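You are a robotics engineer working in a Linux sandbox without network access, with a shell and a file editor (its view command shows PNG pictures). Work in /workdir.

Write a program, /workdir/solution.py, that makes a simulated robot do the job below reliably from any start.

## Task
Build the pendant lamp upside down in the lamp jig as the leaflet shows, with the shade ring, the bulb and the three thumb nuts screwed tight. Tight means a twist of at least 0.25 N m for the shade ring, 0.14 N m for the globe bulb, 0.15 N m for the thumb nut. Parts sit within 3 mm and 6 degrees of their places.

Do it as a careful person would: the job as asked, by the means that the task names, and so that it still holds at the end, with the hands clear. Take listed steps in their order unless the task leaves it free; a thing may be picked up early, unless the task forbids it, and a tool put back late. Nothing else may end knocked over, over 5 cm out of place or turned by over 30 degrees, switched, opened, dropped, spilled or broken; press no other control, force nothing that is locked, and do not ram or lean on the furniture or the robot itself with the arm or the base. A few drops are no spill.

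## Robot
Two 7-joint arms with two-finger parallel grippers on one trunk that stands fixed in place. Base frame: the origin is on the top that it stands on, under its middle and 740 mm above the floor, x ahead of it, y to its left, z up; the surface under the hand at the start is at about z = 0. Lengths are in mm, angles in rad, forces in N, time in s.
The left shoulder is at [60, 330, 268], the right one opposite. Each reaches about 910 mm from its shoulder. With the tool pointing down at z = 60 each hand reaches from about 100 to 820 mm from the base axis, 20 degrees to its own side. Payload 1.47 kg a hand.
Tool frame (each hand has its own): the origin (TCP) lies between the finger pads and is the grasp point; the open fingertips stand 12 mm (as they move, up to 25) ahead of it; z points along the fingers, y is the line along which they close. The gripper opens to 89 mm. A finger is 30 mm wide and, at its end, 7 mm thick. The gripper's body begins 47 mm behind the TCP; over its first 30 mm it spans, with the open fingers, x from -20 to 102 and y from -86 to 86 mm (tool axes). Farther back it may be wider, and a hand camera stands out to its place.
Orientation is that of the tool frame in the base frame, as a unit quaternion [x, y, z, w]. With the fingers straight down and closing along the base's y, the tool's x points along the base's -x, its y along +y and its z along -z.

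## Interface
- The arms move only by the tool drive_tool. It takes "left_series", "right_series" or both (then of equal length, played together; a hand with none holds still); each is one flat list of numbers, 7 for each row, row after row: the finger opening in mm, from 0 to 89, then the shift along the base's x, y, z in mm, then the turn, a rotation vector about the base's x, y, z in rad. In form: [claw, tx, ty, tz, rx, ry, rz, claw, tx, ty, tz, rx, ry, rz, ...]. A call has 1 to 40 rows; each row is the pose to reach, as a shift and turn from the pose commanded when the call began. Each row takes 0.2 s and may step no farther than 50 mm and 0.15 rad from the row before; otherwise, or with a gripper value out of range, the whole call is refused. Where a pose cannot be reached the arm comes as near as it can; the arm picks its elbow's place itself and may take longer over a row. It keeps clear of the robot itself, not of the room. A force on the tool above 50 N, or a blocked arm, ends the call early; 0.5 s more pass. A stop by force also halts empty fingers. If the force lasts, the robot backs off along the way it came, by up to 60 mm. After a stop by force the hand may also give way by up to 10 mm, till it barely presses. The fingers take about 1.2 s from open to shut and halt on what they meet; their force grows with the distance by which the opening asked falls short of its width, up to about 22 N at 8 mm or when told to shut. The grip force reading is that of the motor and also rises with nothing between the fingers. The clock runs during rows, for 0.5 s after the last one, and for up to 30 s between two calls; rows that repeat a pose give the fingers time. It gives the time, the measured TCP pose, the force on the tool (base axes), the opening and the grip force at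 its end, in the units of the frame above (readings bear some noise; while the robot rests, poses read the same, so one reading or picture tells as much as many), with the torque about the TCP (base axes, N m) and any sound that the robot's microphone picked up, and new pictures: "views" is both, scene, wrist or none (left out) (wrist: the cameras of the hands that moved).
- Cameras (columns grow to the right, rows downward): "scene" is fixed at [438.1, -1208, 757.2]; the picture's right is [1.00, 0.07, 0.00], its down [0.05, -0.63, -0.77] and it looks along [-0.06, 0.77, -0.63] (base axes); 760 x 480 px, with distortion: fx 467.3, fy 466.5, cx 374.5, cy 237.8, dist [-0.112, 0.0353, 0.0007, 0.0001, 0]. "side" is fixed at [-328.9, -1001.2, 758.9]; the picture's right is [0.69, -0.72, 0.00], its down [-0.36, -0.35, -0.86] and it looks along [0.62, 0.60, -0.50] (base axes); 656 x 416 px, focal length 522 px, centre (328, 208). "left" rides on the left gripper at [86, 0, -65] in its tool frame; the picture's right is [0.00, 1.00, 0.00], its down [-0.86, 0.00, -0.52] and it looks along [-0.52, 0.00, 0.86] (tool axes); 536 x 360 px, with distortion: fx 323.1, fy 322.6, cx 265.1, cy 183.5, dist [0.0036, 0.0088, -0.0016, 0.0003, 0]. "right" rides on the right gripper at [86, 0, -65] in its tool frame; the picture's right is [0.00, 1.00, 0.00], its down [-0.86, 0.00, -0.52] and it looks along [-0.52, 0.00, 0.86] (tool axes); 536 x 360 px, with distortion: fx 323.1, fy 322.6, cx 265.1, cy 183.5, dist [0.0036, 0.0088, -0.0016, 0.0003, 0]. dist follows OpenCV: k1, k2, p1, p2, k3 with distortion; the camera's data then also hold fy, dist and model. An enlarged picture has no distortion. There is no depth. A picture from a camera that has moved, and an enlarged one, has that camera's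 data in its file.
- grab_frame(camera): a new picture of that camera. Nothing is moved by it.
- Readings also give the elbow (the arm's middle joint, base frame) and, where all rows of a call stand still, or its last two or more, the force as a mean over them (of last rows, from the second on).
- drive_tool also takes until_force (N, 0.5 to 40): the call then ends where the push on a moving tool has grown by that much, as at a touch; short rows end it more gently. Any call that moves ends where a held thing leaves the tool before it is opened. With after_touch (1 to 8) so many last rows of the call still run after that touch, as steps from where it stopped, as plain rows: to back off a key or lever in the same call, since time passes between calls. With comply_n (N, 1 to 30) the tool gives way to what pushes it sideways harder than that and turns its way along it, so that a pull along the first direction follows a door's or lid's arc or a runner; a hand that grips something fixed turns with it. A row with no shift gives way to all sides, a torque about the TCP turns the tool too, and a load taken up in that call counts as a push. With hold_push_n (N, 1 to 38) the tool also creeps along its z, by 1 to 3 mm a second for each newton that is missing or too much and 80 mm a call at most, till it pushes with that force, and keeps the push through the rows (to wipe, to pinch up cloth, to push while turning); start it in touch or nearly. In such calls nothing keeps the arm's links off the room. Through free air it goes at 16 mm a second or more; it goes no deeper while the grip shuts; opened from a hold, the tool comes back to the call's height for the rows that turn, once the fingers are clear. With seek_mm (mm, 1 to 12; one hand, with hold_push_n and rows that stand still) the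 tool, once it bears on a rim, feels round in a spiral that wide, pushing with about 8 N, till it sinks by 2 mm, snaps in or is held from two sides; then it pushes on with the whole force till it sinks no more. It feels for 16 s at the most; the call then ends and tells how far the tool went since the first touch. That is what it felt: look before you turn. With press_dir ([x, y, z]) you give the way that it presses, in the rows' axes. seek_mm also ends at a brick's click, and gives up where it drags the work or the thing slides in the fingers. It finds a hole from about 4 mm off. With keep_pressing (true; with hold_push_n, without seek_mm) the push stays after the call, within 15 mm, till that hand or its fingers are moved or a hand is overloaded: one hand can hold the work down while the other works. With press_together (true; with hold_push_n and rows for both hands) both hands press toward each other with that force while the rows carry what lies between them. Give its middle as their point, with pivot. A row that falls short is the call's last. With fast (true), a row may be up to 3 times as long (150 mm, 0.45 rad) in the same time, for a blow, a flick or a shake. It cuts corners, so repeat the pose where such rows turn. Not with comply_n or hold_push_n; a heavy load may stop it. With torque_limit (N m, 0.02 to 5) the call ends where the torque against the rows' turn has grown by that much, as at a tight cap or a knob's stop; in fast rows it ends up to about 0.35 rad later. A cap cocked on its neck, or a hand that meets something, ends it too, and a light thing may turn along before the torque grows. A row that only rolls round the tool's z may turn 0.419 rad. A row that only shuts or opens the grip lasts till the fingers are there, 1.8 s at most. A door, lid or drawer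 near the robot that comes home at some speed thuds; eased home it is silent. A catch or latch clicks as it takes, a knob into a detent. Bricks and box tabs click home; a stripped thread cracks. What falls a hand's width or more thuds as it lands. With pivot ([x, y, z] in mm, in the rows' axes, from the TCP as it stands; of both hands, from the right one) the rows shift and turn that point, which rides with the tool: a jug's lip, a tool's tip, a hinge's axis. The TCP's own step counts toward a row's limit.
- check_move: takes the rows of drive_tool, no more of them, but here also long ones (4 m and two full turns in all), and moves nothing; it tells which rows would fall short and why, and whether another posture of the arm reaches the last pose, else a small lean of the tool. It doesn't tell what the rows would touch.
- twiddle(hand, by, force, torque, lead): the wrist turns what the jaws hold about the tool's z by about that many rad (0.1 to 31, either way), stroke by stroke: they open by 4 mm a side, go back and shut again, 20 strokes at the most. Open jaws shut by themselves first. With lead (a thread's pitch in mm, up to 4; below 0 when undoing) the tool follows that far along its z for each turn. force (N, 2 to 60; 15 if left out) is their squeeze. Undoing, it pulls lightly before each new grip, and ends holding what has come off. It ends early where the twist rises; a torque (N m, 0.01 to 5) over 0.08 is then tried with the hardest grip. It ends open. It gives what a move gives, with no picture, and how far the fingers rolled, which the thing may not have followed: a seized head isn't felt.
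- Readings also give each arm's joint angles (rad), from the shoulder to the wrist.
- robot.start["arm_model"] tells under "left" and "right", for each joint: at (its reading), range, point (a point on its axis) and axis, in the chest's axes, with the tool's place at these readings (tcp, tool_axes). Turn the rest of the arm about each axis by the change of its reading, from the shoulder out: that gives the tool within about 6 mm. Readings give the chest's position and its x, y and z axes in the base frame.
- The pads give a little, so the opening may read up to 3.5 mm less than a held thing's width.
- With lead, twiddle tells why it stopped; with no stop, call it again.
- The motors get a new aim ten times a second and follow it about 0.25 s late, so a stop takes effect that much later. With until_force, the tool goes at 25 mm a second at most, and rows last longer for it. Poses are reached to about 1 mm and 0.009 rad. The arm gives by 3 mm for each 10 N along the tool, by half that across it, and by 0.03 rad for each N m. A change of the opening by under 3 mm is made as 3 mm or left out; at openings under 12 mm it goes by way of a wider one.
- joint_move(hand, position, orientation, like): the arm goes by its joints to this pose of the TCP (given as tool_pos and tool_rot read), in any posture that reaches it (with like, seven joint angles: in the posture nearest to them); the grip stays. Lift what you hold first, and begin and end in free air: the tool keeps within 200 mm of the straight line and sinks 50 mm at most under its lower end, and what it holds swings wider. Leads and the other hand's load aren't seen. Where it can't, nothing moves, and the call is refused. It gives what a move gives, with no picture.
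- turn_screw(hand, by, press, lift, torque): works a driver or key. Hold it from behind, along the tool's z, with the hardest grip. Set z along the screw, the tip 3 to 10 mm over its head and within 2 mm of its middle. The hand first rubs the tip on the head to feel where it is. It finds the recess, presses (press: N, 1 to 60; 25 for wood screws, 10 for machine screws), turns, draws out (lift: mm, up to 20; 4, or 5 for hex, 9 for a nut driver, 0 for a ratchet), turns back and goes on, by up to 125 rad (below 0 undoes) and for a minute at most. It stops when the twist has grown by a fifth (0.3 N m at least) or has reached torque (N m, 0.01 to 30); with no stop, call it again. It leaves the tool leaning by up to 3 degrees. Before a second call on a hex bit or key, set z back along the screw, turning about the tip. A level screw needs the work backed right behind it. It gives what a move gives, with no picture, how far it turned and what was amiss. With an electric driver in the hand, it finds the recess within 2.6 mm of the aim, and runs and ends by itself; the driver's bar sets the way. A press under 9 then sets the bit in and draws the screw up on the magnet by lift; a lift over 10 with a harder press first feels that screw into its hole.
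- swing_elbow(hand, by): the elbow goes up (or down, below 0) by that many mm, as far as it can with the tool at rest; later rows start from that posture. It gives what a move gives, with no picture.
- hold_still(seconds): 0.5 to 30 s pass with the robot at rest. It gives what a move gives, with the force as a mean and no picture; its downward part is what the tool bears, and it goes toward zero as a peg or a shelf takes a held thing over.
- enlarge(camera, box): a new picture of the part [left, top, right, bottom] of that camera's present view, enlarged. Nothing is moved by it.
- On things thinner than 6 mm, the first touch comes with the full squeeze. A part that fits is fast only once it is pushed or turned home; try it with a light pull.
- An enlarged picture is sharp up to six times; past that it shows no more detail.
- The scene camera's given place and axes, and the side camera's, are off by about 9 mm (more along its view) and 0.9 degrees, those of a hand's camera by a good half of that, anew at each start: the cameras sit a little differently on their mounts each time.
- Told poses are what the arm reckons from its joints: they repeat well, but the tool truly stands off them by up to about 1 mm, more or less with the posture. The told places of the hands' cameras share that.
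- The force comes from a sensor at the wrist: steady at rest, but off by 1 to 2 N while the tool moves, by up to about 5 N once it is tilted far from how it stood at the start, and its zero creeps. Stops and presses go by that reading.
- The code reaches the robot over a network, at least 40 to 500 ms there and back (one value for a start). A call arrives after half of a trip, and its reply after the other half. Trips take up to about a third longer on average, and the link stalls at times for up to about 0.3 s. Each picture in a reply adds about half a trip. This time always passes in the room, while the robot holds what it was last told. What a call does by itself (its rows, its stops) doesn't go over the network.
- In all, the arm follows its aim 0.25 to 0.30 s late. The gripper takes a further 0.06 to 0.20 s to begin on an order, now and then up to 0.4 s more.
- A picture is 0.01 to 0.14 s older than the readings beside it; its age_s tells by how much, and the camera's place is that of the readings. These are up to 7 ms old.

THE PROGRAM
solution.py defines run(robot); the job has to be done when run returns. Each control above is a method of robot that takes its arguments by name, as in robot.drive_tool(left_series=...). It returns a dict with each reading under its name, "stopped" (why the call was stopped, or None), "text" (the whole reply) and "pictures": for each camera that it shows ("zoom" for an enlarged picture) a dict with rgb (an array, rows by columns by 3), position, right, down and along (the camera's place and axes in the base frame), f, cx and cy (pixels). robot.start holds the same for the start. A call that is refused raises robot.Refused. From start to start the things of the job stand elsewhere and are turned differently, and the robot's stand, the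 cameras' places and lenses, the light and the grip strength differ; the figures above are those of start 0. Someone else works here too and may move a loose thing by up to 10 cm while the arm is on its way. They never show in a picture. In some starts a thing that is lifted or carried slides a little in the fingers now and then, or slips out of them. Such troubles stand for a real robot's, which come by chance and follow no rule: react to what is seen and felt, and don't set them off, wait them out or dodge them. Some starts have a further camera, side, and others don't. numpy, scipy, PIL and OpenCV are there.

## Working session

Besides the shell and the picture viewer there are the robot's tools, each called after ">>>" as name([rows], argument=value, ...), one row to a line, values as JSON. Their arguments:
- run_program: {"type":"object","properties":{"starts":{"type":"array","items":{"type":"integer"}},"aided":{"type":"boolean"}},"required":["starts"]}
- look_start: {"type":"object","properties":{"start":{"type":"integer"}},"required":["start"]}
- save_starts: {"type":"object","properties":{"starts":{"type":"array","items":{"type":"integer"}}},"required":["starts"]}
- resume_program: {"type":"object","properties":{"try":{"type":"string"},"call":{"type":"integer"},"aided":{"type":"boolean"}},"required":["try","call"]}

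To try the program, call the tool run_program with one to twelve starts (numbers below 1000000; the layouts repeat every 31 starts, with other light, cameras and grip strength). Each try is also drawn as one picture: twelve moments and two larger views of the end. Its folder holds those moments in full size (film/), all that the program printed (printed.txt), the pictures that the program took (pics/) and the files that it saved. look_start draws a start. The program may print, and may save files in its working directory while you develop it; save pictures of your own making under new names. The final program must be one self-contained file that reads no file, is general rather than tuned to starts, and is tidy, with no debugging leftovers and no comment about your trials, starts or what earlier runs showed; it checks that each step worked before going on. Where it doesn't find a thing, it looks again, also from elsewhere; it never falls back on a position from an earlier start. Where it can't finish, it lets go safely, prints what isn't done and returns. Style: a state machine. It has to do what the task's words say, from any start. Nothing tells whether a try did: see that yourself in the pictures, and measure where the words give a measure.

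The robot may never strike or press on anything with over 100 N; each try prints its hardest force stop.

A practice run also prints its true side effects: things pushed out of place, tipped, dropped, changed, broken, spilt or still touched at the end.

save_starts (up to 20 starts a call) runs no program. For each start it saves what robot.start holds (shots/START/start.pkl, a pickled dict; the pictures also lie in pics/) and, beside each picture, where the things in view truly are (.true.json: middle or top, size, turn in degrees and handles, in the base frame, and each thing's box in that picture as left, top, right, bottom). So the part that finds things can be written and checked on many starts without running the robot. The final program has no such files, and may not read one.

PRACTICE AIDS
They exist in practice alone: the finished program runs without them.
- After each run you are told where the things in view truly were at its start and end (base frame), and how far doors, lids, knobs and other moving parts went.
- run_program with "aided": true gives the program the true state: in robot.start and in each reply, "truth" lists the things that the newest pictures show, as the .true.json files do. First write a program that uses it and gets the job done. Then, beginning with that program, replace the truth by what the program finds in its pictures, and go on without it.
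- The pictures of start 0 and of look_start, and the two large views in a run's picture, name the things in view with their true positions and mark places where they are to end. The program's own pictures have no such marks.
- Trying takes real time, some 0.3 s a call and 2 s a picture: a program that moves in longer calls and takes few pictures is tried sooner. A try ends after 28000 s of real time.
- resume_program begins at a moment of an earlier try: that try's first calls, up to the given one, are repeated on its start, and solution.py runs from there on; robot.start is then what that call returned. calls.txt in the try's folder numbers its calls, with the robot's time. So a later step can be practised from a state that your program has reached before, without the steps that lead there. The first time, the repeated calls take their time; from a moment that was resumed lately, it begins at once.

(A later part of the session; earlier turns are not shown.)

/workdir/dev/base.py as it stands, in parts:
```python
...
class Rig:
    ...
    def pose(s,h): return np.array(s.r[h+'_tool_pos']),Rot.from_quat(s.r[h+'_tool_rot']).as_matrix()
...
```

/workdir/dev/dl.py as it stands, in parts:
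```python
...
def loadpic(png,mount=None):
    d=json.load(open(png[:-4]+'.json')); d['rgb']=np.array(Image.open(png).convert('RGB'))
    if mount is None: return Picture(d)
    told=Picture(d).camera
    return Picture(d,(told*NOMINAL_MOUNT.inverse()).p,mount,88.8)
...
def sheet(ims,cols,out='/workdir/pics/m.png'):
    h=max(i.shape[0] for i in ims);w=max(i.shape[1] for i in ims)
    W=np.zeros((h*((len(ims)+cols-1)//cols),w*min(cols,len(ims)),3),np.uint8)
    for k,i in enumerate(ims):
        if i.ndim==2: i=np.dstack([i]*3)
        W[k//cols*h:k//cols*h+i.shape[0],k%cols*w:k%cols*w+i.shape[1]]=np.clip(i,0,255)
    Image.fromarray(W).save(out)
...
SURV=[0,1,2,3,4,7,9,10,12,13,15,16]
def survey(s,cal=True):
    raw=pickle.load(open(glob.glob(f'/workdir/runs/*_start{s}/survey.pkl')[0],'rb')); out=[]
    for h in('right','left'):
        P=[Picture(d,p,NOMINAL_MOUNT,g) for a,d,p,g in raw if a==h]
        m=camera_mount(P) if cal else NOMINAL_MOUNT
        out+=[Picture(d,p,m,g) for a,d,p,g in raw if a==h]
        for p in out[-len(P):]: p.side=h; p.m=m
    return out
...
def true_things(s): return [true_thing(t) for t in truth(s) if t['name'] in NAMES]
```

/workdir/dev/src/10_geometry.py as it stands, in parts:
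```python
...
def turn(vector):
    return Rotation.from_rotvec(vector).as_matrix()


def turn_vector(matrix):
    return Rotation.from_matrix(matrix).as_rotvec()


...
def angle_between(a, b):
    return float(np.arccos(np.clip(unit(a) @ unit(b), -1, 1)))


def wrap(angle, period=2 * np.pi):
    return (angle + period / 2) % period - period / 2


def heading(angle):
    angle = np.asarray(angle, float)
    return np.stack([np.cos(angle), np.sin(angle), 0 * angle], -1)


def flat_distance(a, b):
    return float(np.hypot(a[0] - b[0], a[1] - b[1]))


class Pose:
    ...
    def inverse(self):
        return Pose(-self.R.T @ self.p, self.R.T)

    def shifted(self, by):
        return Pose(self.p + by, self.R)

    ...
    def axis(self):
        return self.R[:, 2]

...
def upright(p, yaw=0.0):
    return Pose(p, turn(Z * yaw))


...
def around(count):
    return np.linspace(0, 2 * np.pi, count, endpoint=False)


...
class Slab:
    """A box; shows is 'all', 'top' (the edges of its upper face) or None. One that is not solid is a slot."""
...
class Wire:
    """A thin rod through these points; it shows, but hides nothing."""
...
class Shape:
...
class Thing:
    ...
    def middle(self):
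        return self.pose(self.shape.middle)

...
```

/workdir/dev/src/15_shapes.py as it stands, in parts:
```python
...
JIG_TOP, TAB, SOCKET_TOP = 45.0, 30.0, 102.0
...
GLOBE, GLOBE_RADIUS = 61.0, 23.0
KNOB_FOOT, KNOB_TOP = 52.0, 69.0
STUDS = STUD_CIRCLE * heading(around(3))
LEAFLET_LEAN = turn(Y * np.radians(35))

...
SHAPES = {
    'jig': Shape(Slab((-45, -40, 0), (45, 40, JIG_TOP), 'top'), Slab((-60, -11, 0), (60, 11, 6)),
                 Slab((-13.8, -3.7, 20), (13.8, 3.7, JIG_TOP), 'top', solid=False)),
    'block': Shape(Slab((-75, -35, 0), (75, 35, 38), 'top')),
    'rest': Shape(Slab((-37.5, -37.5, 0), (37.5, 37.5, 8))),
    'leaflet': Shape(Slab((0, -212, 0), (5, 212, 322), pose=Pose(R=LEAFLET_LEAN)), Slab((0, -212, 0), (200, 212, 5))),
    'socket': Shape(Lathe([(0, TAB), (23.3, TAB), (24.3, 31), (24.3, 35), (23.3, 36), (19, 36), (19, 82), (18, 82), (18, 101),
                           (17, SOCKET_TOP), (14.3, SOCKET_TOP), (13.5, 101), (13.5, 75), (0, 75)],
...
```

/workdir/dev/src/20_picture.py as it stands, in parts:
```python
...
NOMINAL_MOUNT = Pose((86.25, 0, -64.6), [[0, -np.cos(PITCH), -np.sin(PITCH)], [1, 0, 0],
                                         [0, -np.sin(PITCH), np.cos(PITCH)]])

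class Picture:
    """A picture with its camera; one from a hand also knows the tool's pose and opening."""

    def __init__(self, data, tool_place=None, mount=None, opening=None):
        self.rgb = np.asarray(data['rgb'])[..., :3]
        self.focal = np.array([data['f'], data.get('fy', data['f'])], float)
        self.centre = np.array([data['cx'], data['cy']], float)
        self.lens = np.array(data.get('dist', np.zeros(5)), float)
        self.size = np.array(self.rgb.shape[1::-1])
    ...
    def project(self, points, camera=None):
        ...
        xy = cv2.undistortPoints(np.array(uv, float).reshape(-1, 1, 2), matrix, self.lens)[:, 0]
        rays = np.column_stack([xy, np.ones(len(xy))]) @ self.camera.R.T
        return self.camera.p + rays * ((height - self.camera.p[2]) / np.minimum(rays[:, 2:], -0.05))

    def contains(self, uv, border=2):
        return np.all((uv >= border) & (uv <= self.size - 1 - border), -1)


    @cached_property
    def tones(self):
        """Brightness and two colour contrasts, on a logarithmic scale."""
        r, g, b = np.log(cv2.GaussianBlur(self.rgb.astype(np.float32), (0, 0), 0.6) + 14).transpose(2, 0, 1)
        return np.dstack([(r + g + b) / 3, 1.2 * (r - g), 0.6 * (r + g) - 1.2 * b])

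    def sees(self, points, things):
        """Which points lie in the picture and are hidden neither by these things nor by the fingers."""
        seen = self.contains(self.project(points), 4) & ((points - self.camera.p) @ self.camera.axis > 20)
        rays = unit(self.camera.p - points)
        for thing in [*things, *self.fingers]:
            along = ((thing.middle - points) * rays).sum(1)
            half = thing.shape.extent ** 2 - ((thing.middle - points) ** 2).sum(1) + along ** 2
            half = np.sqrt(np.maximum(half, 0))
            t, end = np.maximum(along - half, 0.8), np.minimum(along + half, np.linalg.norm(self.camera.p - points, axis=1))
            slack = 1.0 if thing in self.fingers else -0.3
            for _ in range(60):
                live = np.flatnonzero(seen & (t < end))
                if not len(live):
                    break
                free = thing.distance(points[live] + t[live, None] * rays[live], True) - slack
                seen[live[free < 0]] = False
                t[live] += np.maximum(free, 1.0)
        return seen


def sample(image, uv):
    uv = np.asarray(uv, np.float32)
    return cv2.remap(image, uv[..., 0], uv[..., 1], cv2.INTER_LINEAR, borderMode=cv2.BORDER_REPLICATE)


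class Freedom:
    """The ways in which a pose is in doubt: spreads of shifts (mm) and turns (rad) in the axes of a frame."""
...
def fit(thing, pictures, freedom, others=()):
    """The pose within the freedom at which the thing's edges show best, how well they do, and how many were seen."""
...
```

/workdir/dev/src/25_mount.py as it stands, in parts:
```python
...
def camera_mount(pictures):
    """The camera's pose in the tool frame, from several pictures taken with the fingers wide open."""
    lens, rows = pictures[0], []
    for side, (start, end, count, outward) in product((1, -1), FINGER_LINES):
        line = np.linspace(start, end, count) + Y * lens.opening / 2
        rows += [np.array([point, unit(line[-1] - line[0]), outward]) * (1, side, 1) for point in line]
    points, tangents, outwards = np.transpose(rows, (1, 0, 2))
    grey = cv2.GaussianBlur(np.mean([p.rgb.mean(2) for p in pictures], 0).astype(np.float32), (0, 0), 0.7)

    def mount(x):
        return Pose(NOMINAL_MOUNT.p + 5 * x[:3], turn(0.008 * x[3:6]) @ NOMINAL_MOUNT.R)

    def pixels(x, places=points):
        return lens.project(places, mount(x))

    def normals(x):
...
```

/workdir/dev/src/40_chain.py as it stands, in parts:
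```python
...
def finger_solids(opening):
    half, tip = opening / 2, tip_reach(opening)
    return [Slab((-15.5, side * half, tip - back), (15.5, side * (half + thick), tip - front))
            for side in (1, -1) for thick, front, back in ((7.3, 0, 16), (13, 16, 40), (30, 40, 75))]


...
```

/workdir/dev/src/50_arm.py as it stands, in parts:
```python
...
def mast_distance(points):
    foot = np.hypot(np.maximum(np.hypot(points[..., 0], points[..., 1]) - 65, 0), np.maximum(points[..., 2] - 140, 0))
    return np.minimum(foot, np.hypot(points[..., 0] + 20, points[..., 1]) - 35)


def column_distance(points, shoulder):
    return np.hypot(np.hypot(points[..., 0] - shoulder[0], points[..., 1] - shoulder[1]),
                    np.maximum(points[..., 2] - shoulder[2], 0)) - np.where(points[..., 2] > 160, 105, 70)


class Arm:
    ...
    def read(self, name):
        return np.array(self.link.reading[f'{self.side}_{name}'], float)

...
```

View /workdir/pics/m.png

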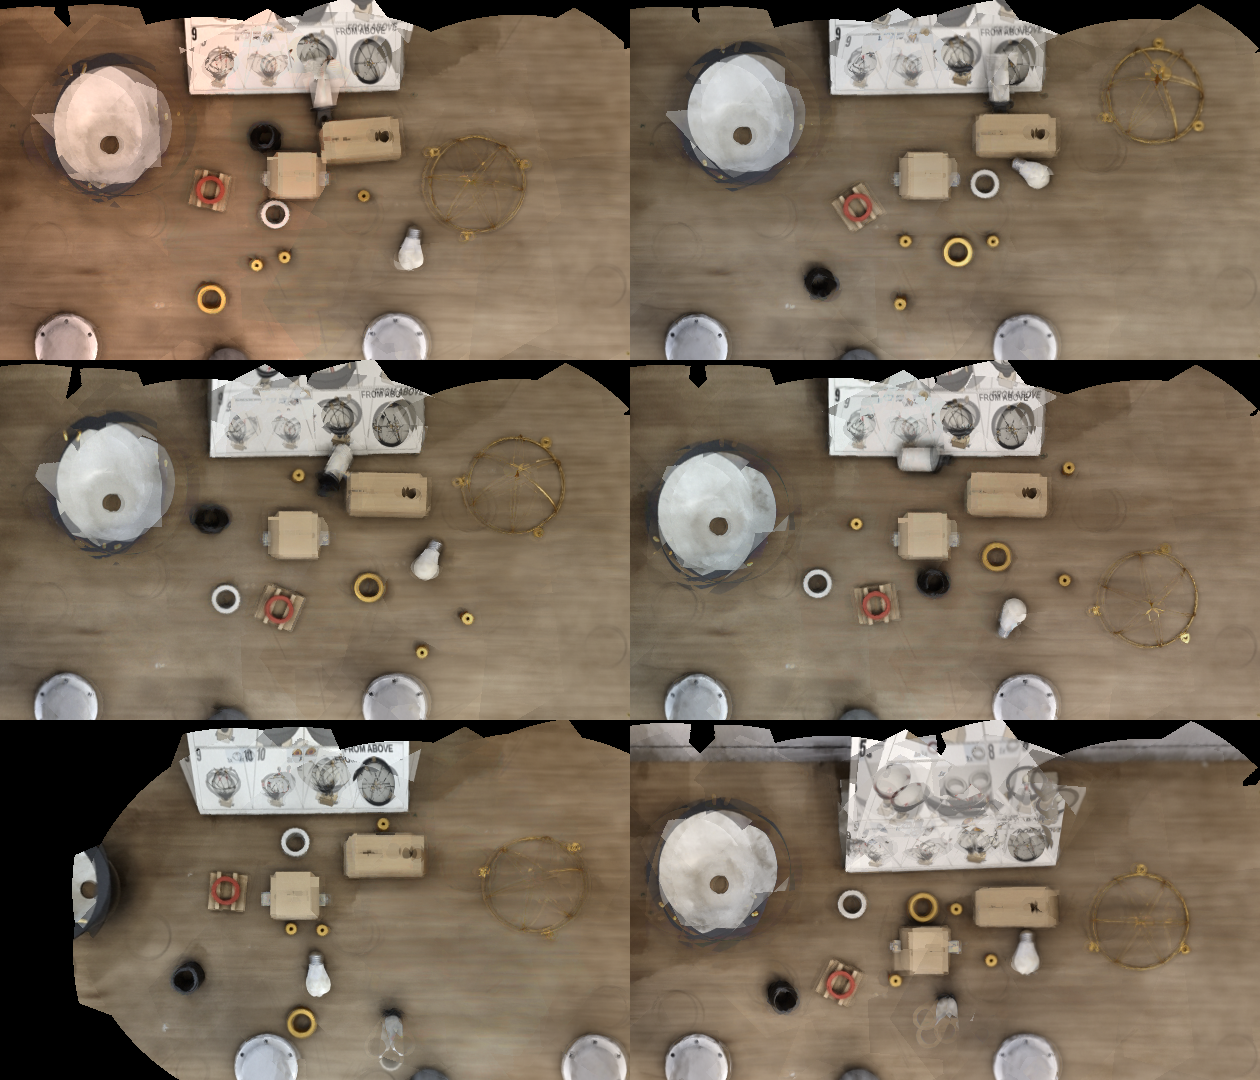

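```bash
cd /workdir; python3 - <<'E'
exec(open('/workdir/dev/dl.py').read())
ring=lambda r,z: r*heading(around(16))+z*Z
PT={'sleeve':ring(23,32),'collar':ring(24,12),'washer':ring(24,4),'ring':ring(24,14),'nut':ring(7,16),'socket':np.vstack([ring(19.5,60),ring(18.5,90)]),'bulb':ring(10,0)+GLOBE*Z,'shade':ring(109,80)[1::2],'guard':ring(6,69),'block':np.array([[x,y,38] for x in(-60,0,60) for y in(-25,25)]),'rest':np.array([[x,y,8] for x in(-32,32) for y in(-32,32)]),'leaflet':np.array([LEAFLET_LEAN@[0,y,z] for y in np.linspace(-190,190,9) for z in(10,50,100)])}
D={}
for s in SURV:
    P=survey(s); T=true_things(s)
    for h in('left','right'):
        Q=[p for p in P if p.side==h]; tab=np.median(np.vstack([p.tones[20:200:4,::4].reshape(-1,3) for p in Q]),0)
        if h=='right': print(s,tab, [np.median(p.tones[20:200:4,::4,0]).round(2) for p in Q])
        for p in Q:
            D.setdefault('table',[]).append((p.tones[20:200:20,::20].reshape(-1,3)-tab))
            for t in T:
                if t.kind=='socket' and t.pose.tilt>.1: continue
                pts=t.pose(PT[t.kind]); ok=p.sees(pts,[x for x in T if x is not t or t.kind=='socket'])&(np.linalg.norm((pts-p.camera.p)[:,:2],axis=1)<400)
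                if ok.any(): D.setdefault(t.kind,[]).append(sample(p.tones,p.project(pts[ok])[None])[0]-tab)
for k,v in D.items():
    v=np.vstack(v); print(f'{k:8s}',len(v),*[np.percentile(v[:,c],[5,25,50,75,95]) for c in range(3)])
E
```

```text
0 [4.8  0.14 0.29] [np.float32(4.84), np.float32(4.8), np.float32(4.84), np.float32(4.89), np.float32(4.83), np.float32(4.7), np.float32(4.76), np.float32(4.68)]
1 [4.81 0.13 0.28] [np.float32(4.75), np.float32(4.84), np.float32(4.84), np.float32(4.93), np.float32(4.81), np.float32(4.79), np.float32(4.81), np.float32(4.77)]
2 [4.77 0.18 0.35] [np.float32(4.78), np.float32(4.88), np.float32(4.74), np.float32(4.76), np.float32(4.75), np.float32(4.81), np.float32(4.75), np.float32(4.73)]
3 [4.77 0.14 0.3 ] [np.float32(4.75), np.float32(4.8), np.float32(4.84), np.float32(4.74), np.float32(4.81), np.float32(4.79), np.float32(4.78), np.float32(4.68)]
4 [4.74 0.18 0.35] [np.float32(4.74), np.float32(4.79), np.float32(4.71), np.float32(4.74), np.float32(4.69), np.float32(4.8), np.float32(4.77), np.float32(4.68)]
7 [4.63 0.15 0.31] [np.float32(4.53), np.float32(4.63), np.float32(4.72), np.float32(4.65), np.float32(4.64), np.float32(4.61), np.float32(4.64), np.float32(4.65)]
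9 [4.63 0.19 0.34] [np.float32(4.58), np.float32(4.56), np.float32(4.73), np.float32(4.71), np.float32(4.63), np.float32(4.64), np.float32(4.63), np.float32(4.56)]
10 [4.87 0.16 0.32] [np.float32(4.84), np.float32(4.9), np.float32(4.94), np.float32(4.88), np.float32(4.89), np.float32(4.82), np.float32(4.84), np.float32(4.9)]
12 [4.77 0.21 0.36] [np.float32(4.68), np.float32(4.74), np.float32(4.88), np.float32(4.83), np.float32(4.74), np.float32(4.73), np.float32(4.77), np.float32(4.77)]
13 [4.79 0.16 0.31] [np.float32(4.8), np.float32(4.8), np.float32(4.81), np.float32(4.8), np.float32(4.82), np.float32(4.8), np.float32(4.82), np.float32(4.72)]
15 [4.8  0.18 0.32] [np.float32(4.75), np.float32(4.82), np.float32(4.87), np.float32(4.84), np.float32(4.83), np.float32(4.77), np.float32(4.77), np.float32(4.77)]
16 [4.83 0.18 0.32] [np.float32(4.84), np.float32(4.84), np.float32(4.8), np.float32(4.78), np.float32(4.84), np.float32(4.83), np.float32(4.83), np.float32(4.94)]
table    46656 [-0.52 -0.16 -0.    0.14  0.45] [-0.14 -0.02  0.    0.02  0.06] [-0.27 -0.04  0.    0.04  0.12]
shade    377 [-0.8  -0.7  -0.61 -0.53 -0.4 ] [-0.18 -0.16 -0.15 -0.14 -0.12] [-0.38 -0.36 -0.34 -0.32 -0.27]
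ring     1066 [0.23 0.48 0.56 0.62 0.72] [-0.14 -0.14 -0.13 -0.13 -0.1 ] [-0.27 -0.26 -0.25 -0.24 -0.2 ]
washer   1250 [-0.33 -0.2  -0.12 -0.06  0.03] [0.49 0.58 0.61 0.65 0.69] [0.21 0.25 0.28 0.31 0.34]
rest     309 [0.04 0.18 0.26 0.35 0.44] [-0.03 -0.02 -0.    0.02  0.03] [-0.03 -0.01  0.02  0.05  0.08]
sleeve   1006 [-0.79 -0.61 -0.49 -0.33 -0.04] [-0.18 -0.15 -0.14 -0.12 -0.09] [-0.39 -0.35 -0.3  -0.26 -0.2 ]
collar   952 [-0.05  0.16  0.29  0.47  0.74] [-0.12  0.04  0.06  0.07  0.12] [0.15 0.37 0.43 0.49 0.61]
bulb     1068 [0.2  0.54 0.61 0.67 0.75] [-0.15 -0.14 -0.14 -0.13 -0.1 ] [-0.28 -0.26 -0.25 -0.24 -0.2 ]
nut      2984 [-0.15  0.07  0.22  0.38  0.66] [-0.11  0.04  0.06  0.09  0.13] [0.13 0.37 0.44 0.53 0.62]
leaflet  935 [-0.06  0.41  0.51  0.59  0.7 ] [-0.15 -0.14 -0.14 -0.13 -0.12] [-0.29 -0.27 -0.26 -0.25 -0.22]
block    351 [0.17 0.21 0.25 0.29 0.35] [-0.02 -0.01 -0.    0.    0.01] [0.01 0.02 0.03 0.04 0.05]
socket   702 [-0.06  0.25  0.36  0.45  0.57] [-0.14 -0.13 -0.12 -0.1  -0.06] [-0.28 -0.25 -0.23 -0.2  -0.11]
guard    734 [-0.14  0.02  0.17  0.22  0.4 ] [0.03 0.05 0.06 0.1  0.13] [0.36 0.44 0.47 0.57 0.62]
```

```bash
cd /workdir; python3 - <<'E'
exec(open('/workdir/dev/dl.py').read())
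ims=[]
for s,pt in ((30,(381,-358,23)),(19,(365,-210,23)),(25,(421,-235,23))):
    p=loadpic(f'shots/{s}/pics/000_right.png'); u,v=p.project(np.array(pt,float)).astype(int); u=np.clip(u,60,476); v=np.clip(v,60,300)
    ims.append(cv2.resize(np.clip(p.rgb[v-60:v+60,u-60:u+60]*1.8,0,255).astype(np.uint8),None,fx=3,fy=3,interpolation=cv2.INTER_CUBIC))
for s,pt in ((9,(555,-184,31)),(13,(566,-278,36)),(10,(527,-205,23)),(15,(556,-132,24)),(4,(166,77,40))):
    P=survey(s,False); P=[p for p in P if p.sees(np.array([pt],float),[])[0] and p.contains(p.project(np.array(pt,float)),35)]; P.sort(key=lambda p:np.linalg.norm(p.camera.p-pt))
    for p in (P[0],P[-1]):
        u,v=p.project(np.array(pt,float)).astype(int); u=np.clip(u,60,476); v=np.clip(v,60,300)
        ims.append(cv2.resize(np.clip(p.rgb[v-60:v+60,u-60:u+60]*1.5,0,255).astype(np.uint8),None,fx=3,fy=3,interpolation=cv2.INTER_CUBIC))
sheet(ims[:12],4)
E
```

```text
(no output)
```

View /workdir/pics/m.png

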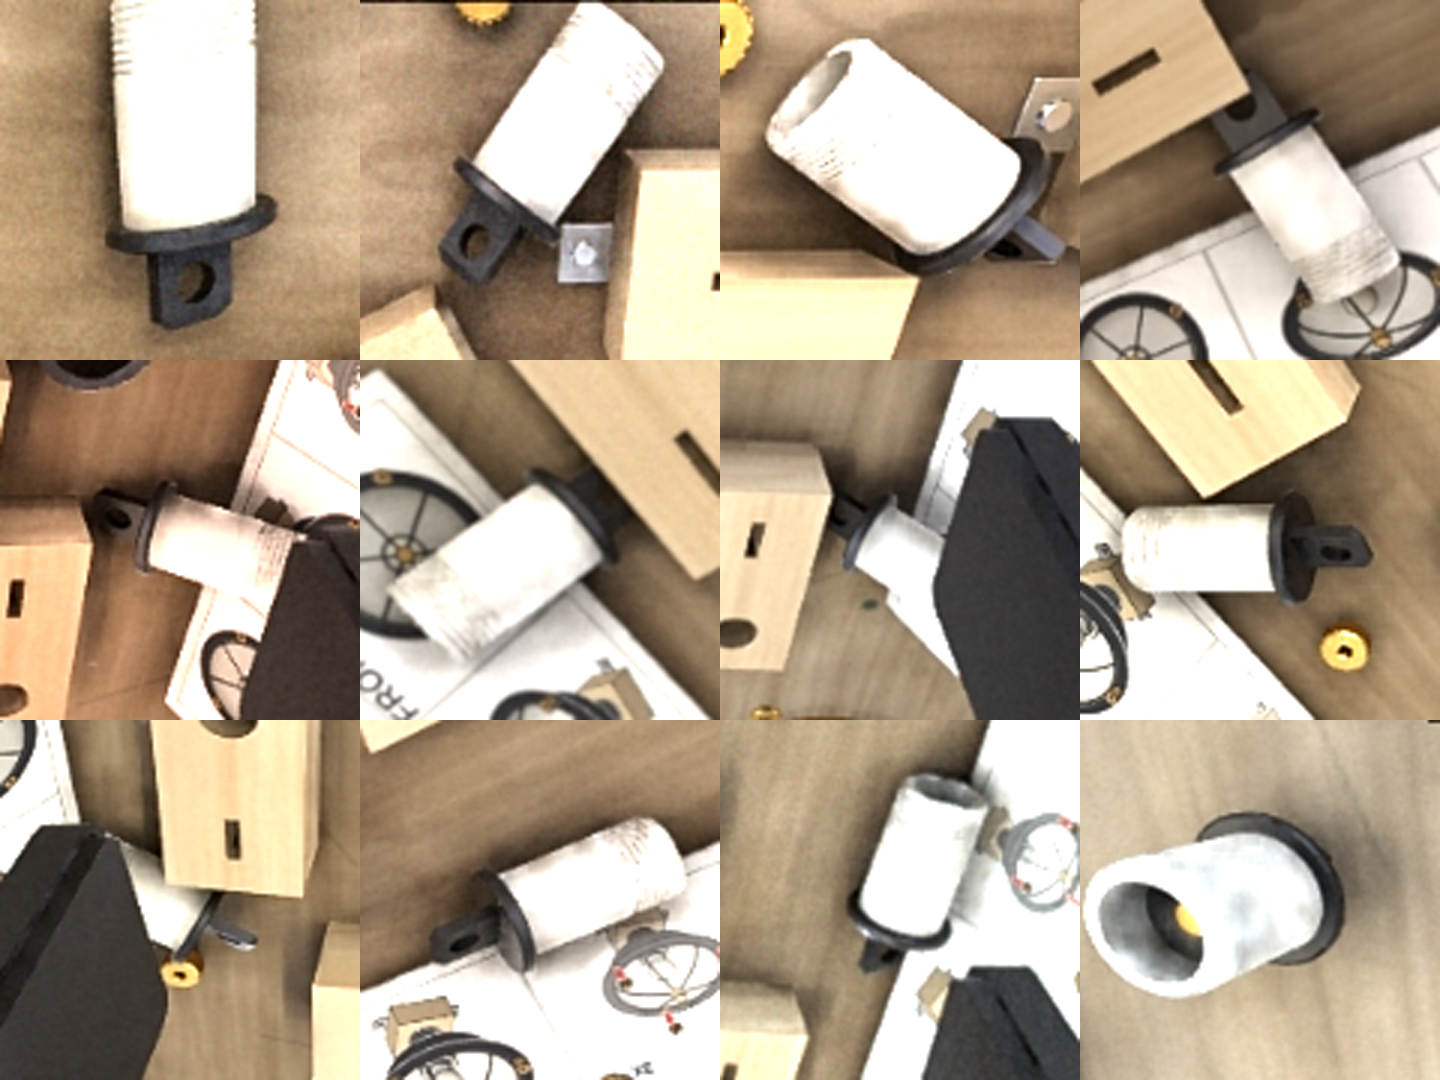

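```bash
cd /workdir; python3 - <<'E'
p='/workdir/dev/src/20_picture.py'; s=open(p).read()
a=s.index('class Picture:'); b=s.index('    def contains(')
s=s[:a]+'''def ramp(value, low, high):
    return np.clip((value - low) / (high - low), 0, 1)


class Picture:
    """A picture from a hand's camera, freed of its distortion; the eye tells the mount and the table's tones."""

    def __init__(self, data, tool_place, opening, eye):
        self.matrix = np.array([[data['f'], 0, data['cx']], [0, data.get('fy', data['f']), data['cy']], [0, 0, 1]], float)
        rgb = np.ascontiguousarray(np.asarray(data['rgb'])[..., :3])
        self.size = np.array(rgb.shape[1::-1])
        maps = cv2.initUndistortRectifyMap(self.matrix, np.array(data.get('dist', np.zeros(5)), float), None, self.matrix,
                                           rgb.shape[1::-1], cv2.CV_32FC1)
        self.rgb = cv2.remap(rgb, *maps, cv2.INTER_CUBIC, borderMode=cv2.BORDER_REPLICATE)
        axes = turn(turn_vector(np.column_stack([data['right'], data['down'], data['along']])))
        self.tool, self.opening, self.eye = Pose(tool_place, axes @ NOMINAL_MOUNT.R.T), opening, eye
        self.fingers = Thing('fingers', self.tool, Shape(*finger_solids(opening)))

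    @cached_property
    def camera(self):
        return self.tool * self.eye.mount

    def project(self, points, camera=None):
        camera = camera or self.camera
        v = (np.asarray(points, float) - camera.p) @ camera.R @ self.matrix.T
        return np.clip(v[..., :2] / np.maximum(v[..., 2:], 1e-3), -9999, 9999)

'''+s[b:]
s=s.replace('''-1)


    @cached_property
    def tones''','''-1)

    @cached_property
    def tones''')
s=s.replace('''    def sees(self''','''    @cached_property
    def colours(self):
        """How far each pixel is of each colour, as against the table top."""
        light, red, yellow = (self.tones - self.eye.table).transpose(2, 0, 1)
        grey, gold = ramp(-red - yellow, 0.12, 0.28), ramp(yellow, 0.14, 0.32) * ramp(-red, -0.35, -0.2)
        return {'white': grey * ramp(light, -0.25, 0.15), 'black': grey * ramp(-light, 0.05, 0.3), 'gold': gold,
                'red': ramp(red, 0.2, 0.45), 'wood': (1 - grey) * (1 - gold) * ramp(light, -0.1, 0.3)}

    @cached_property
    def unhidden(self):
        """1 where the fingers leave the view free."""
        mask = np.ones(self.rgb.shape[:2], np.float32)
        for solid in self.fingers.shape.solids:
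            cv2.fillConvexPoly(mask, cv2.convexHull(self.project(self.tool(solid.hull)).astype(np.int32)), 0)
        return cv2.erode(mask, np.ones((7, 7)))

    def sees(self''')
s=s.replace("for thing in [*things, *self.fingers]:","for thing in [*things, self.fingers]:").replace("slack = 1.0 if thing in self.fingers else -0.3","slack = 1.0 if thing is self.fingers else -0.3")
s=s.replace("""            along = ((thing.middle - points) * rays).sum(1)
            half = thing.shape.extent ** 2 - ((thing.middle - points) ** 2).sum(1) + along ** 2
""","""            along = ((thing.middle - points) * rays).sum(1)
            half = thing.shape.extent ** 2 - ((thing.middle - points) ** 2).sum(1) + along ** 2
""")
open(p,'w').write(s)

p='/workdir/dev/src/25_mount.py'; s=open(p).read()
s+='''

class Eye:
    """What is known of a hand's camera."""

    def __init__(self):
        self.mount, self.table = NOMINAL_MOUNT, None

    def calibrate(self, pictures):
        self.mount = camera_mount(pictures)
        self.table = np.median(np.vstack([p.tones[p.unhidden > 0][::11] for p in pictures]), 0)
'''
s=s.replace("grey = cv2.Gauss","grey = cv2.Gauss")
open(p,'w').write(s)

p='/workdir/dev/src/15_shapes.py'; s=open(p).read()
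s=s.replace("""    'leaflet': Shape(Slab((0, -212, 0), (5, 212, 322), pose=Pose(R=LEAFLET_LEAN)), Slab((0, -212, 0), (200, 212, 5))),
""","""    'leaflet': Shape(Slab((0, -210, 0), (120, 210, 322), pose=LEAFLET_FACE),
                     *(Wire(LEAFLET_FACE(np.linspace(a, b, 40)), 0) for a, b in (
                         ((0, -210, 2), (0, 210, 2)), ((0, -210, 2), (0, -210, 200)), ((0, 210, 2), (0, 210, 200))))),
""").replace("LEAFLET_LEAN = turn(Y * np.radians(35))","LEAFLET_FACE = Pose(R=turn(Y * np.radians(35)))")
s=s.replace("""    'rest': Shape(Slab((-37.5, -37.5, 0), (37.5, 37.5, 8))),""","""    'rest': Shape(Slab((-37.5, -37.5, 0), (37.5, 37.5, 8), 'top')),""")
open(p,'w').write(s)
E
cat > dev/src/30_finding.py <<'E'


# ---------------------------------------------------------------------------
# Finding things: patches of colour in a plan view, then a fit of the edges
# ---------------------------------------------------------------------------

def resting(kind, degrees=0, height=0):
    """The pose of a thing that rests on a level surface, leaning toward x by this much."""
    pose = Pose(R=turn(Y * np.radians(degrees)))
    hull = pose(SHAPES[kind].hull)
    return pose.shifted((height - hull[:, 2].min()) * Z - pose(SHAPES[kind].middle) * (degrees > 0) * (X + Y))


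class Looks:
    """Patches are (colour, point on the thing, radius); rests are the poses in which the thing may be met."""

    def __init__(self, patches, rests, period=0.0, first_yaw=0.0):
        self.patches, self.rests, self.period, self.first_yaw = patches, rests, period, first_yaw


def tube_looks(kind, colour, *more_rests):
    height = SHAPES[kind].hull[:, 2].max()
    return Looks([(colour, (0, 0, height), 60)], [resting(kind), *more_rests])


LOOKS = {
    'leaflet': Looks([('white', (0, y, 6), 60) for y in (-200, -70, 70, 200)], [Pose()], 1.2, -0.6),
    'shade': Looks([('black', (0, 0, 79.5), 140)] + [('gold', stud + 88 * Z, 12) for stud in STUDS], [Pose()], 2 * np.pi / 3),
    'guard': Looks([('gold', (0, 0, KNOB_TOP), 25)] + [('gold', eye + 3 * Z, 25) for eye in STUDS], [Pose()], 2 * np.pi / 3),
    'block': Looks([('wood', (0, 0, 38), 100)], [Pose()], np.pi),
    'jig': Looks([('wood', (0, 0, JIG_TOP), 80)], [Pose()], np.pi),
    'socket': Looks([('white', (0, 0, 92), 27), ('white', (0, 0, 58), 27), ('black', (0, 0, 31), 32)],
                    [Pose(), *(resting('socket', degrees) for degrees in (95, 60, 47))]),
    'bulb': Looks([('white', (0, 0, GLOBE), 32), ('white', (0, 0, 25), 22)], [resting('bulb', 79)]),
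    'sleeve': tube_looks('sleeve', 'black'),
    'collar': tube_looks('collar', 'gold'),
    'ring': tube_looks('ring', 'white'),
    'washer': tube_looks('washer', 'red', resting('washer', 0, 15)),
    'rest': Looks([('wood', (0, 0, 8), 70)], [Pose()], np.pi / 2),
    'nut': tube_looks('nut', 'gold'),
}


class PlanView:
    """Several pictures laid over each other on level planes."""
    CELL = 2.0

    def __init__(self, pictures, low, high):
        self.pictures, self.low, self.layers = pictures, np.array([*low[:2], 0.0]), {}
        xs, ys = (np.arange(low[k], high[k], self.CELL) for k in (0, 1))
        self.points = np.stack(np.broadcast_arrays(xs[None], ys[:, None], 0.0), -1)
        self.weights = [(np.linalg.norm(self.points - p.camera.p, axis=-1) / 400).astype(np.float32) ** -4
                        * ((self.points - p.camera.p) @ p.camera.axis > 30) for p in pictures]

    def layer(self, colour, level):
        if (colour, level) not in self.layers:
            total, weight = 0, 1e-3
            for picture, trust in zip(self.pictures, self.weights):
                plane = np.column_stack([X * self.CELL, Y * self.CELL, self.low + level * Z - picture.camera.p])
                both = np.dstack([picture.colours[colour] * picture.unhidden, picture.unhidden]).astype(np.float32)
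                both = cv2.warpPerspective(both, picture.matrix @ picture.camera.R.T @ plane, trust.shape[::-1],
                                           flags=cv2.INTER_LINEAR | cv2.WARP_INVERSE_MAP)
                total, weight = total + both[..., 0] * trust, weight + both[..., 1] * trust
            self.layers[colour, level] = (total / weight).astype(np.float32)
        return self.layers[colour, level]

    def match(self, thing, patches):
        """For each place: by how much the colours inside the thing's outline exceed those just outside it."""
        reach = max(np.linalg.norm(thing.pose(point)[:2]) + radius for _, point, radius in patches)
        steps = np.arange(-int(reach / self.CELL), int(reach / self.CELL) + 1) * self.CELL
        grid, kernels = np.stack(np.broadcast_arrays(steps[None], steps[:, None], 0.0), -1), {}
        for colour, point, radius in patches:
            centre = thing.pose(point)
            near = np.linalg.norm(grid - centre * (X + Y), axis=-1) < radius
            distance = np.min([thing.distance(grid[near] + (centre[2] + up) * Z, True) for up in (-1, 8, 16, 22)], 0)
            inside, outside = (distance < 0.3) & (distance > -14), (distance > 2) & (distance < 9)
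            kernel = kernels.setdefault((colour, round(centre[2])), np.zeros(near.shape, np.float32))
            kernel[near] += (inside / max(inside.sum(), 1) - outside / max(outside.sum(), 1)) / len(patches)
        return sum(cv2.filter2D(self.layer(*key), -1, kernel, borderType=cv2.BORDER_CONSTANT) for key, kernel in kernels.items())

    def candidates(self, kind, allowed, count):
        """(score, pose) of the best matches, for each way in which the thing may rest."""
        looks, found = LOOKS[kind], []
        for rest in looks.rests:
            period = 2 * np.pi if rest.tilt > 0.1 else looks.period
            reach = np.linalg.norm(rest(SHAPES[kind].hull)[:, :2], axis=1).max()
            yaws = looks.first_yaw + around(int(1 + period * reach / 8)) * period / (2 * np.pi)
            scores = np.array([self.match(Thing(kind, upright((0, 0, 0), yaw) * rest), looks.patches) for yaw in yaws])
            best = scores.max(0) * allowed
            peaks = np.argwhere((best == ndimage.maximum_filter(best, 9)) & (best > 0.12))
            found += [(best[i, j], upright(self.points[i, j], yaws[scores[:, i, j].argmax()]) * rest) for i, j in peaks]
        return sorted(found, key=lambda pair: -pair[0])[:count]


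def resting_freedom(thing, shift=4.0):
    """How a thing on the table may stand otherwise than was thought."""
    if thing.pose.tilt > 0.3 and thing.kind != 'shade':
        frame = upright(thing.middle, np.arctan2(thing.pose.axis[1], thing.pose.axis[0]))
        return Freedom(frame, (shift, shift, 1.5), (0, 0.07 if thing.kind == 'socket' else 0.02, 0.1))
    return Freedom(thing.pose, (shift, shift, 0.5), (0, 0, 6 / thing.shape.extent * bool(LOOKS[thing.kind].period)))


def best_views(thing, pictures, others, count=3):
    hull = thing.pose(thing.shape.hull[::max(1, len(thing.shape.hull) // 24)])
    hull[:, 2] = np.maximum(hull[:, 2], 2)
    worth = [p.sees(hull, others).mean() / np.linalg.norm(p.camera.p - thing.middle) for p in pictures]
    return [pictures[k] for k in np.argsort(worth)[::-1][:count] if worth[k] > 0]


def find(kind, view, allowed, others):
    """The thing of this kind that shows best in the view, apart from the others; None if none shows."""
    rivals = [other for other in others if {kind, other.kind} != {'washer', 'rest'}]
    best, best_worth = None, 0.0
    for score, pose in view.candidates(kind, allowed, 8):
        thing = Thing(kind, pose)
        core = np.array([thing.middle, thing.middle * (X + Y) + 2 * Z])
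        if score + 0.55 < best_worth or kind != 'leaflet' and any(other.distance(core).min() < 7 for other in rivals):
            continue
        pictures = best_views(thing, view.pictures, others)
        if pictures:
            thing.pose, quality, count = fit(thing, pictures, resting_freedom(thing), others)
            DEBUG(kind, score, quality, count, thing)
            if quality > 0.25 and score + quality > max(best_worth, 0.6):
                best, best_worth = thing, score + quality
    return best
E
python3 - <<'E'
p='/workdir/dev/dl.py'; s=open(p).read()
a=s.index('def survey(')
b=s.index("_r=open")
s=s[:a]+'''def survey(s):
    raw=pickle.load(open(glob.glob(f'/workdir/runs/*_start{s}/survey.pkl')[0],'rb')); out=[]
    for h in('right','left'):
        e=Eye(); P=[Picture(d,p,g,e) for a,d,p,g in raw if a==h]; e.calibrate(P); out+=P
    return out
def DEBUG(*a): pass
'''+s[b:]
s=s.replace("LEAFLET_LEAN","LEAFLET_FACE.R")
open(p,'w').write(s)
E
cat > dev/t6.py <<'E'
exec(open('/workdir/dev/dl.py').read())
for s in [int(a) for a in sys.argv[1:]] or SURV:
    t0=time.time(); P=survey(s); T=true_things(s); V=PlanView(P,(60,-800),(740,850)); found=[]; out=[]
    pts=V.points; allowed=(mast_distance(pts)>10)&(column_distance(pts,(60,330,268))>10)&(column_distance(pts,(60,-330,268))>10)
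    for kind in list(LOOKS)+['nut','nut']:
        L=[]
        def DEBUG(k,sc,q,n,t): L.append((sc,q,n,t))
        t=find(kind,V,allowed,found)
        if t is None: out.append(f'{kind} NONE {[(round(float(a),2),round(b,2),x.middle.round()) for a,b,c,x in L[:2]]}'); continue
        found.append(t); sc,q,n,_=[l for l in L if l[3] is t][0]; sec=max([l[0]+l[1] for l in L if flat_distance(l[3].middle,t.middle)>25 and kind!='nut'],default=0)
        if kind=='leaflet': allowed=allowed&((pts-t.pose.p)@t.pose.R[:,0]<30)
        tt=[x for x in T if x.kind==kind]
        e=min([flat_distance(x.middle,t.middle) for x in tt]) if tt else t.pose.p[:2].round(1)
        ex=''
        if kind in('shade','guard'): ex=f' y{np.degrees(wrap(t.pose.yaw-tt[0].pose.yaw,2*np.pi/3)):.0f}'
        if kind=='jig': ex=f' y{np.degrees(t.pose.yaw):.0f}'
        if kind=='leaflet': ex=f' {(t.pose.p-tt[0].pose.p).round()} y{np.degrees(t.pose.yaw-tt[0].pose.yaw):.0f}'
        if kind=='socket': ex=f' t{np.degrees(t.pose.tilt):.0f}'
        if kind=='bulb': ex=f' a{np.degrees(angle_between(t.pose.axis,tt[0].pose.axis)):.0f}'
        out.append(f'{kind} {sc:.2f}/{q:.2f}/{sec:.1f} e{np.round(e,1)}{ex}')
    print(s,f'{time.time()-t0:.0f}s',' | '.join(out),flush=True)
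E
python3 dev/t6.py 0 9
```

```text
0 19s leaflet 0.85/0.56/0.0 e3.0 [ 1. -3. -0.] y0 | shade 0.74/0.68/0.0 e1.7 y-0 | guard 0.68/0.51/0.0 e18.9 y-0 | block 0.55/0.51/0.0 e0.4 | jig 0.85/0.62/0.0 e[ 405.4 -129.3] y90 | socket 0.40/0.53/0.8 e0.7 t0 | bulb 0.81/0.60/0.0 e0.7 a1 | sleeve 0.65/0.58/0.0 e1.8 | collar 0.80/0.65/0.0 e1.1 | ring 0.89/0.58/0.0 e0.4 | washer 0.87/0.60/0.0 e0.7 | rest NONE [(0.5, 0.07, array([ 102., -762.,    4.])), (0.31, 0.14, array([  94., -423.,    4.]))] | nut 0.84/0.57/0.0 e0.9 | nut 0.83/0.55/0.0 e0.6 | nut 0.82/0.59/0.0 e0.4
9 18s leaflet 0.74/0.54/0.0 e3.2 [-0.  3.  1.] y0 | shade 0.59/0.68/0.0 e2.0 y1 | guard 0.71/0.51/0.0 e19.2 y0 | block 0.63/0.61/0.0 e0.9 | jig 0.85/0.66/0.0 e[ 405.7 -129.9] y90 | socket NONE [(0.46, 0.23, array([ 280., -359.,   18.])), (0.41, 0.2, array([ 252., -356.,   18.]))] | bulb 0.79/0.55/0.0 e2.4 a72 | sleeve 0.65/0.58/0.0 e2.3 | collar 0.63/0.61/0.0 e1.6 | ring 0.85/0.56/0.0 e0.7 | washer 0.85/0.58/0.0 e1.1 | rest NONE [(0.53, 0.06, array([ 103., -763.,    4.])), (0.37, 0.13, array([  94., -425.,    4.]))] | nut 0.90/0.57/0.0 e0.9 | nut 0.80/0.61/0.0 e1.4 | nut 0.63/0.59/0.0 e1.5
```

```bash
cd /workdir; python3 - <<'E'
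exec(open('/workdir/dev/dl.py').read())
ims=[]
for s in (0,12):
    P=survey(s); t=[x for x in true_things(s) if x.kind=='rest'][0]
    P=best_views(t,P,[],3)
    for p in P[:2]:
        for z in(7,15):
            g=np.arange(-50,50,.25); G=t.pose(np.stack(np.broadcast_arrays(g[None],g[:,None],z),-1)); im=np.clip(sample(p.rgb,p.project(G))*1.4,0,255).astype(np.uint8)
            for k in range(-4,5): im[200+40*k,::8]=(0,255,0); im[::8,200+40*k]=(0,255,0)
            ims.append(im); 
        print(t.pose.inverse()(p.camera.p))
sheet(ims,4)
E
```

```text
[-53.53  84.08 397.79]
[-93.68 -87.36 397.85]
[-57.84  57.07 392.55]
[  -6.13 -105.3   392.63]
```

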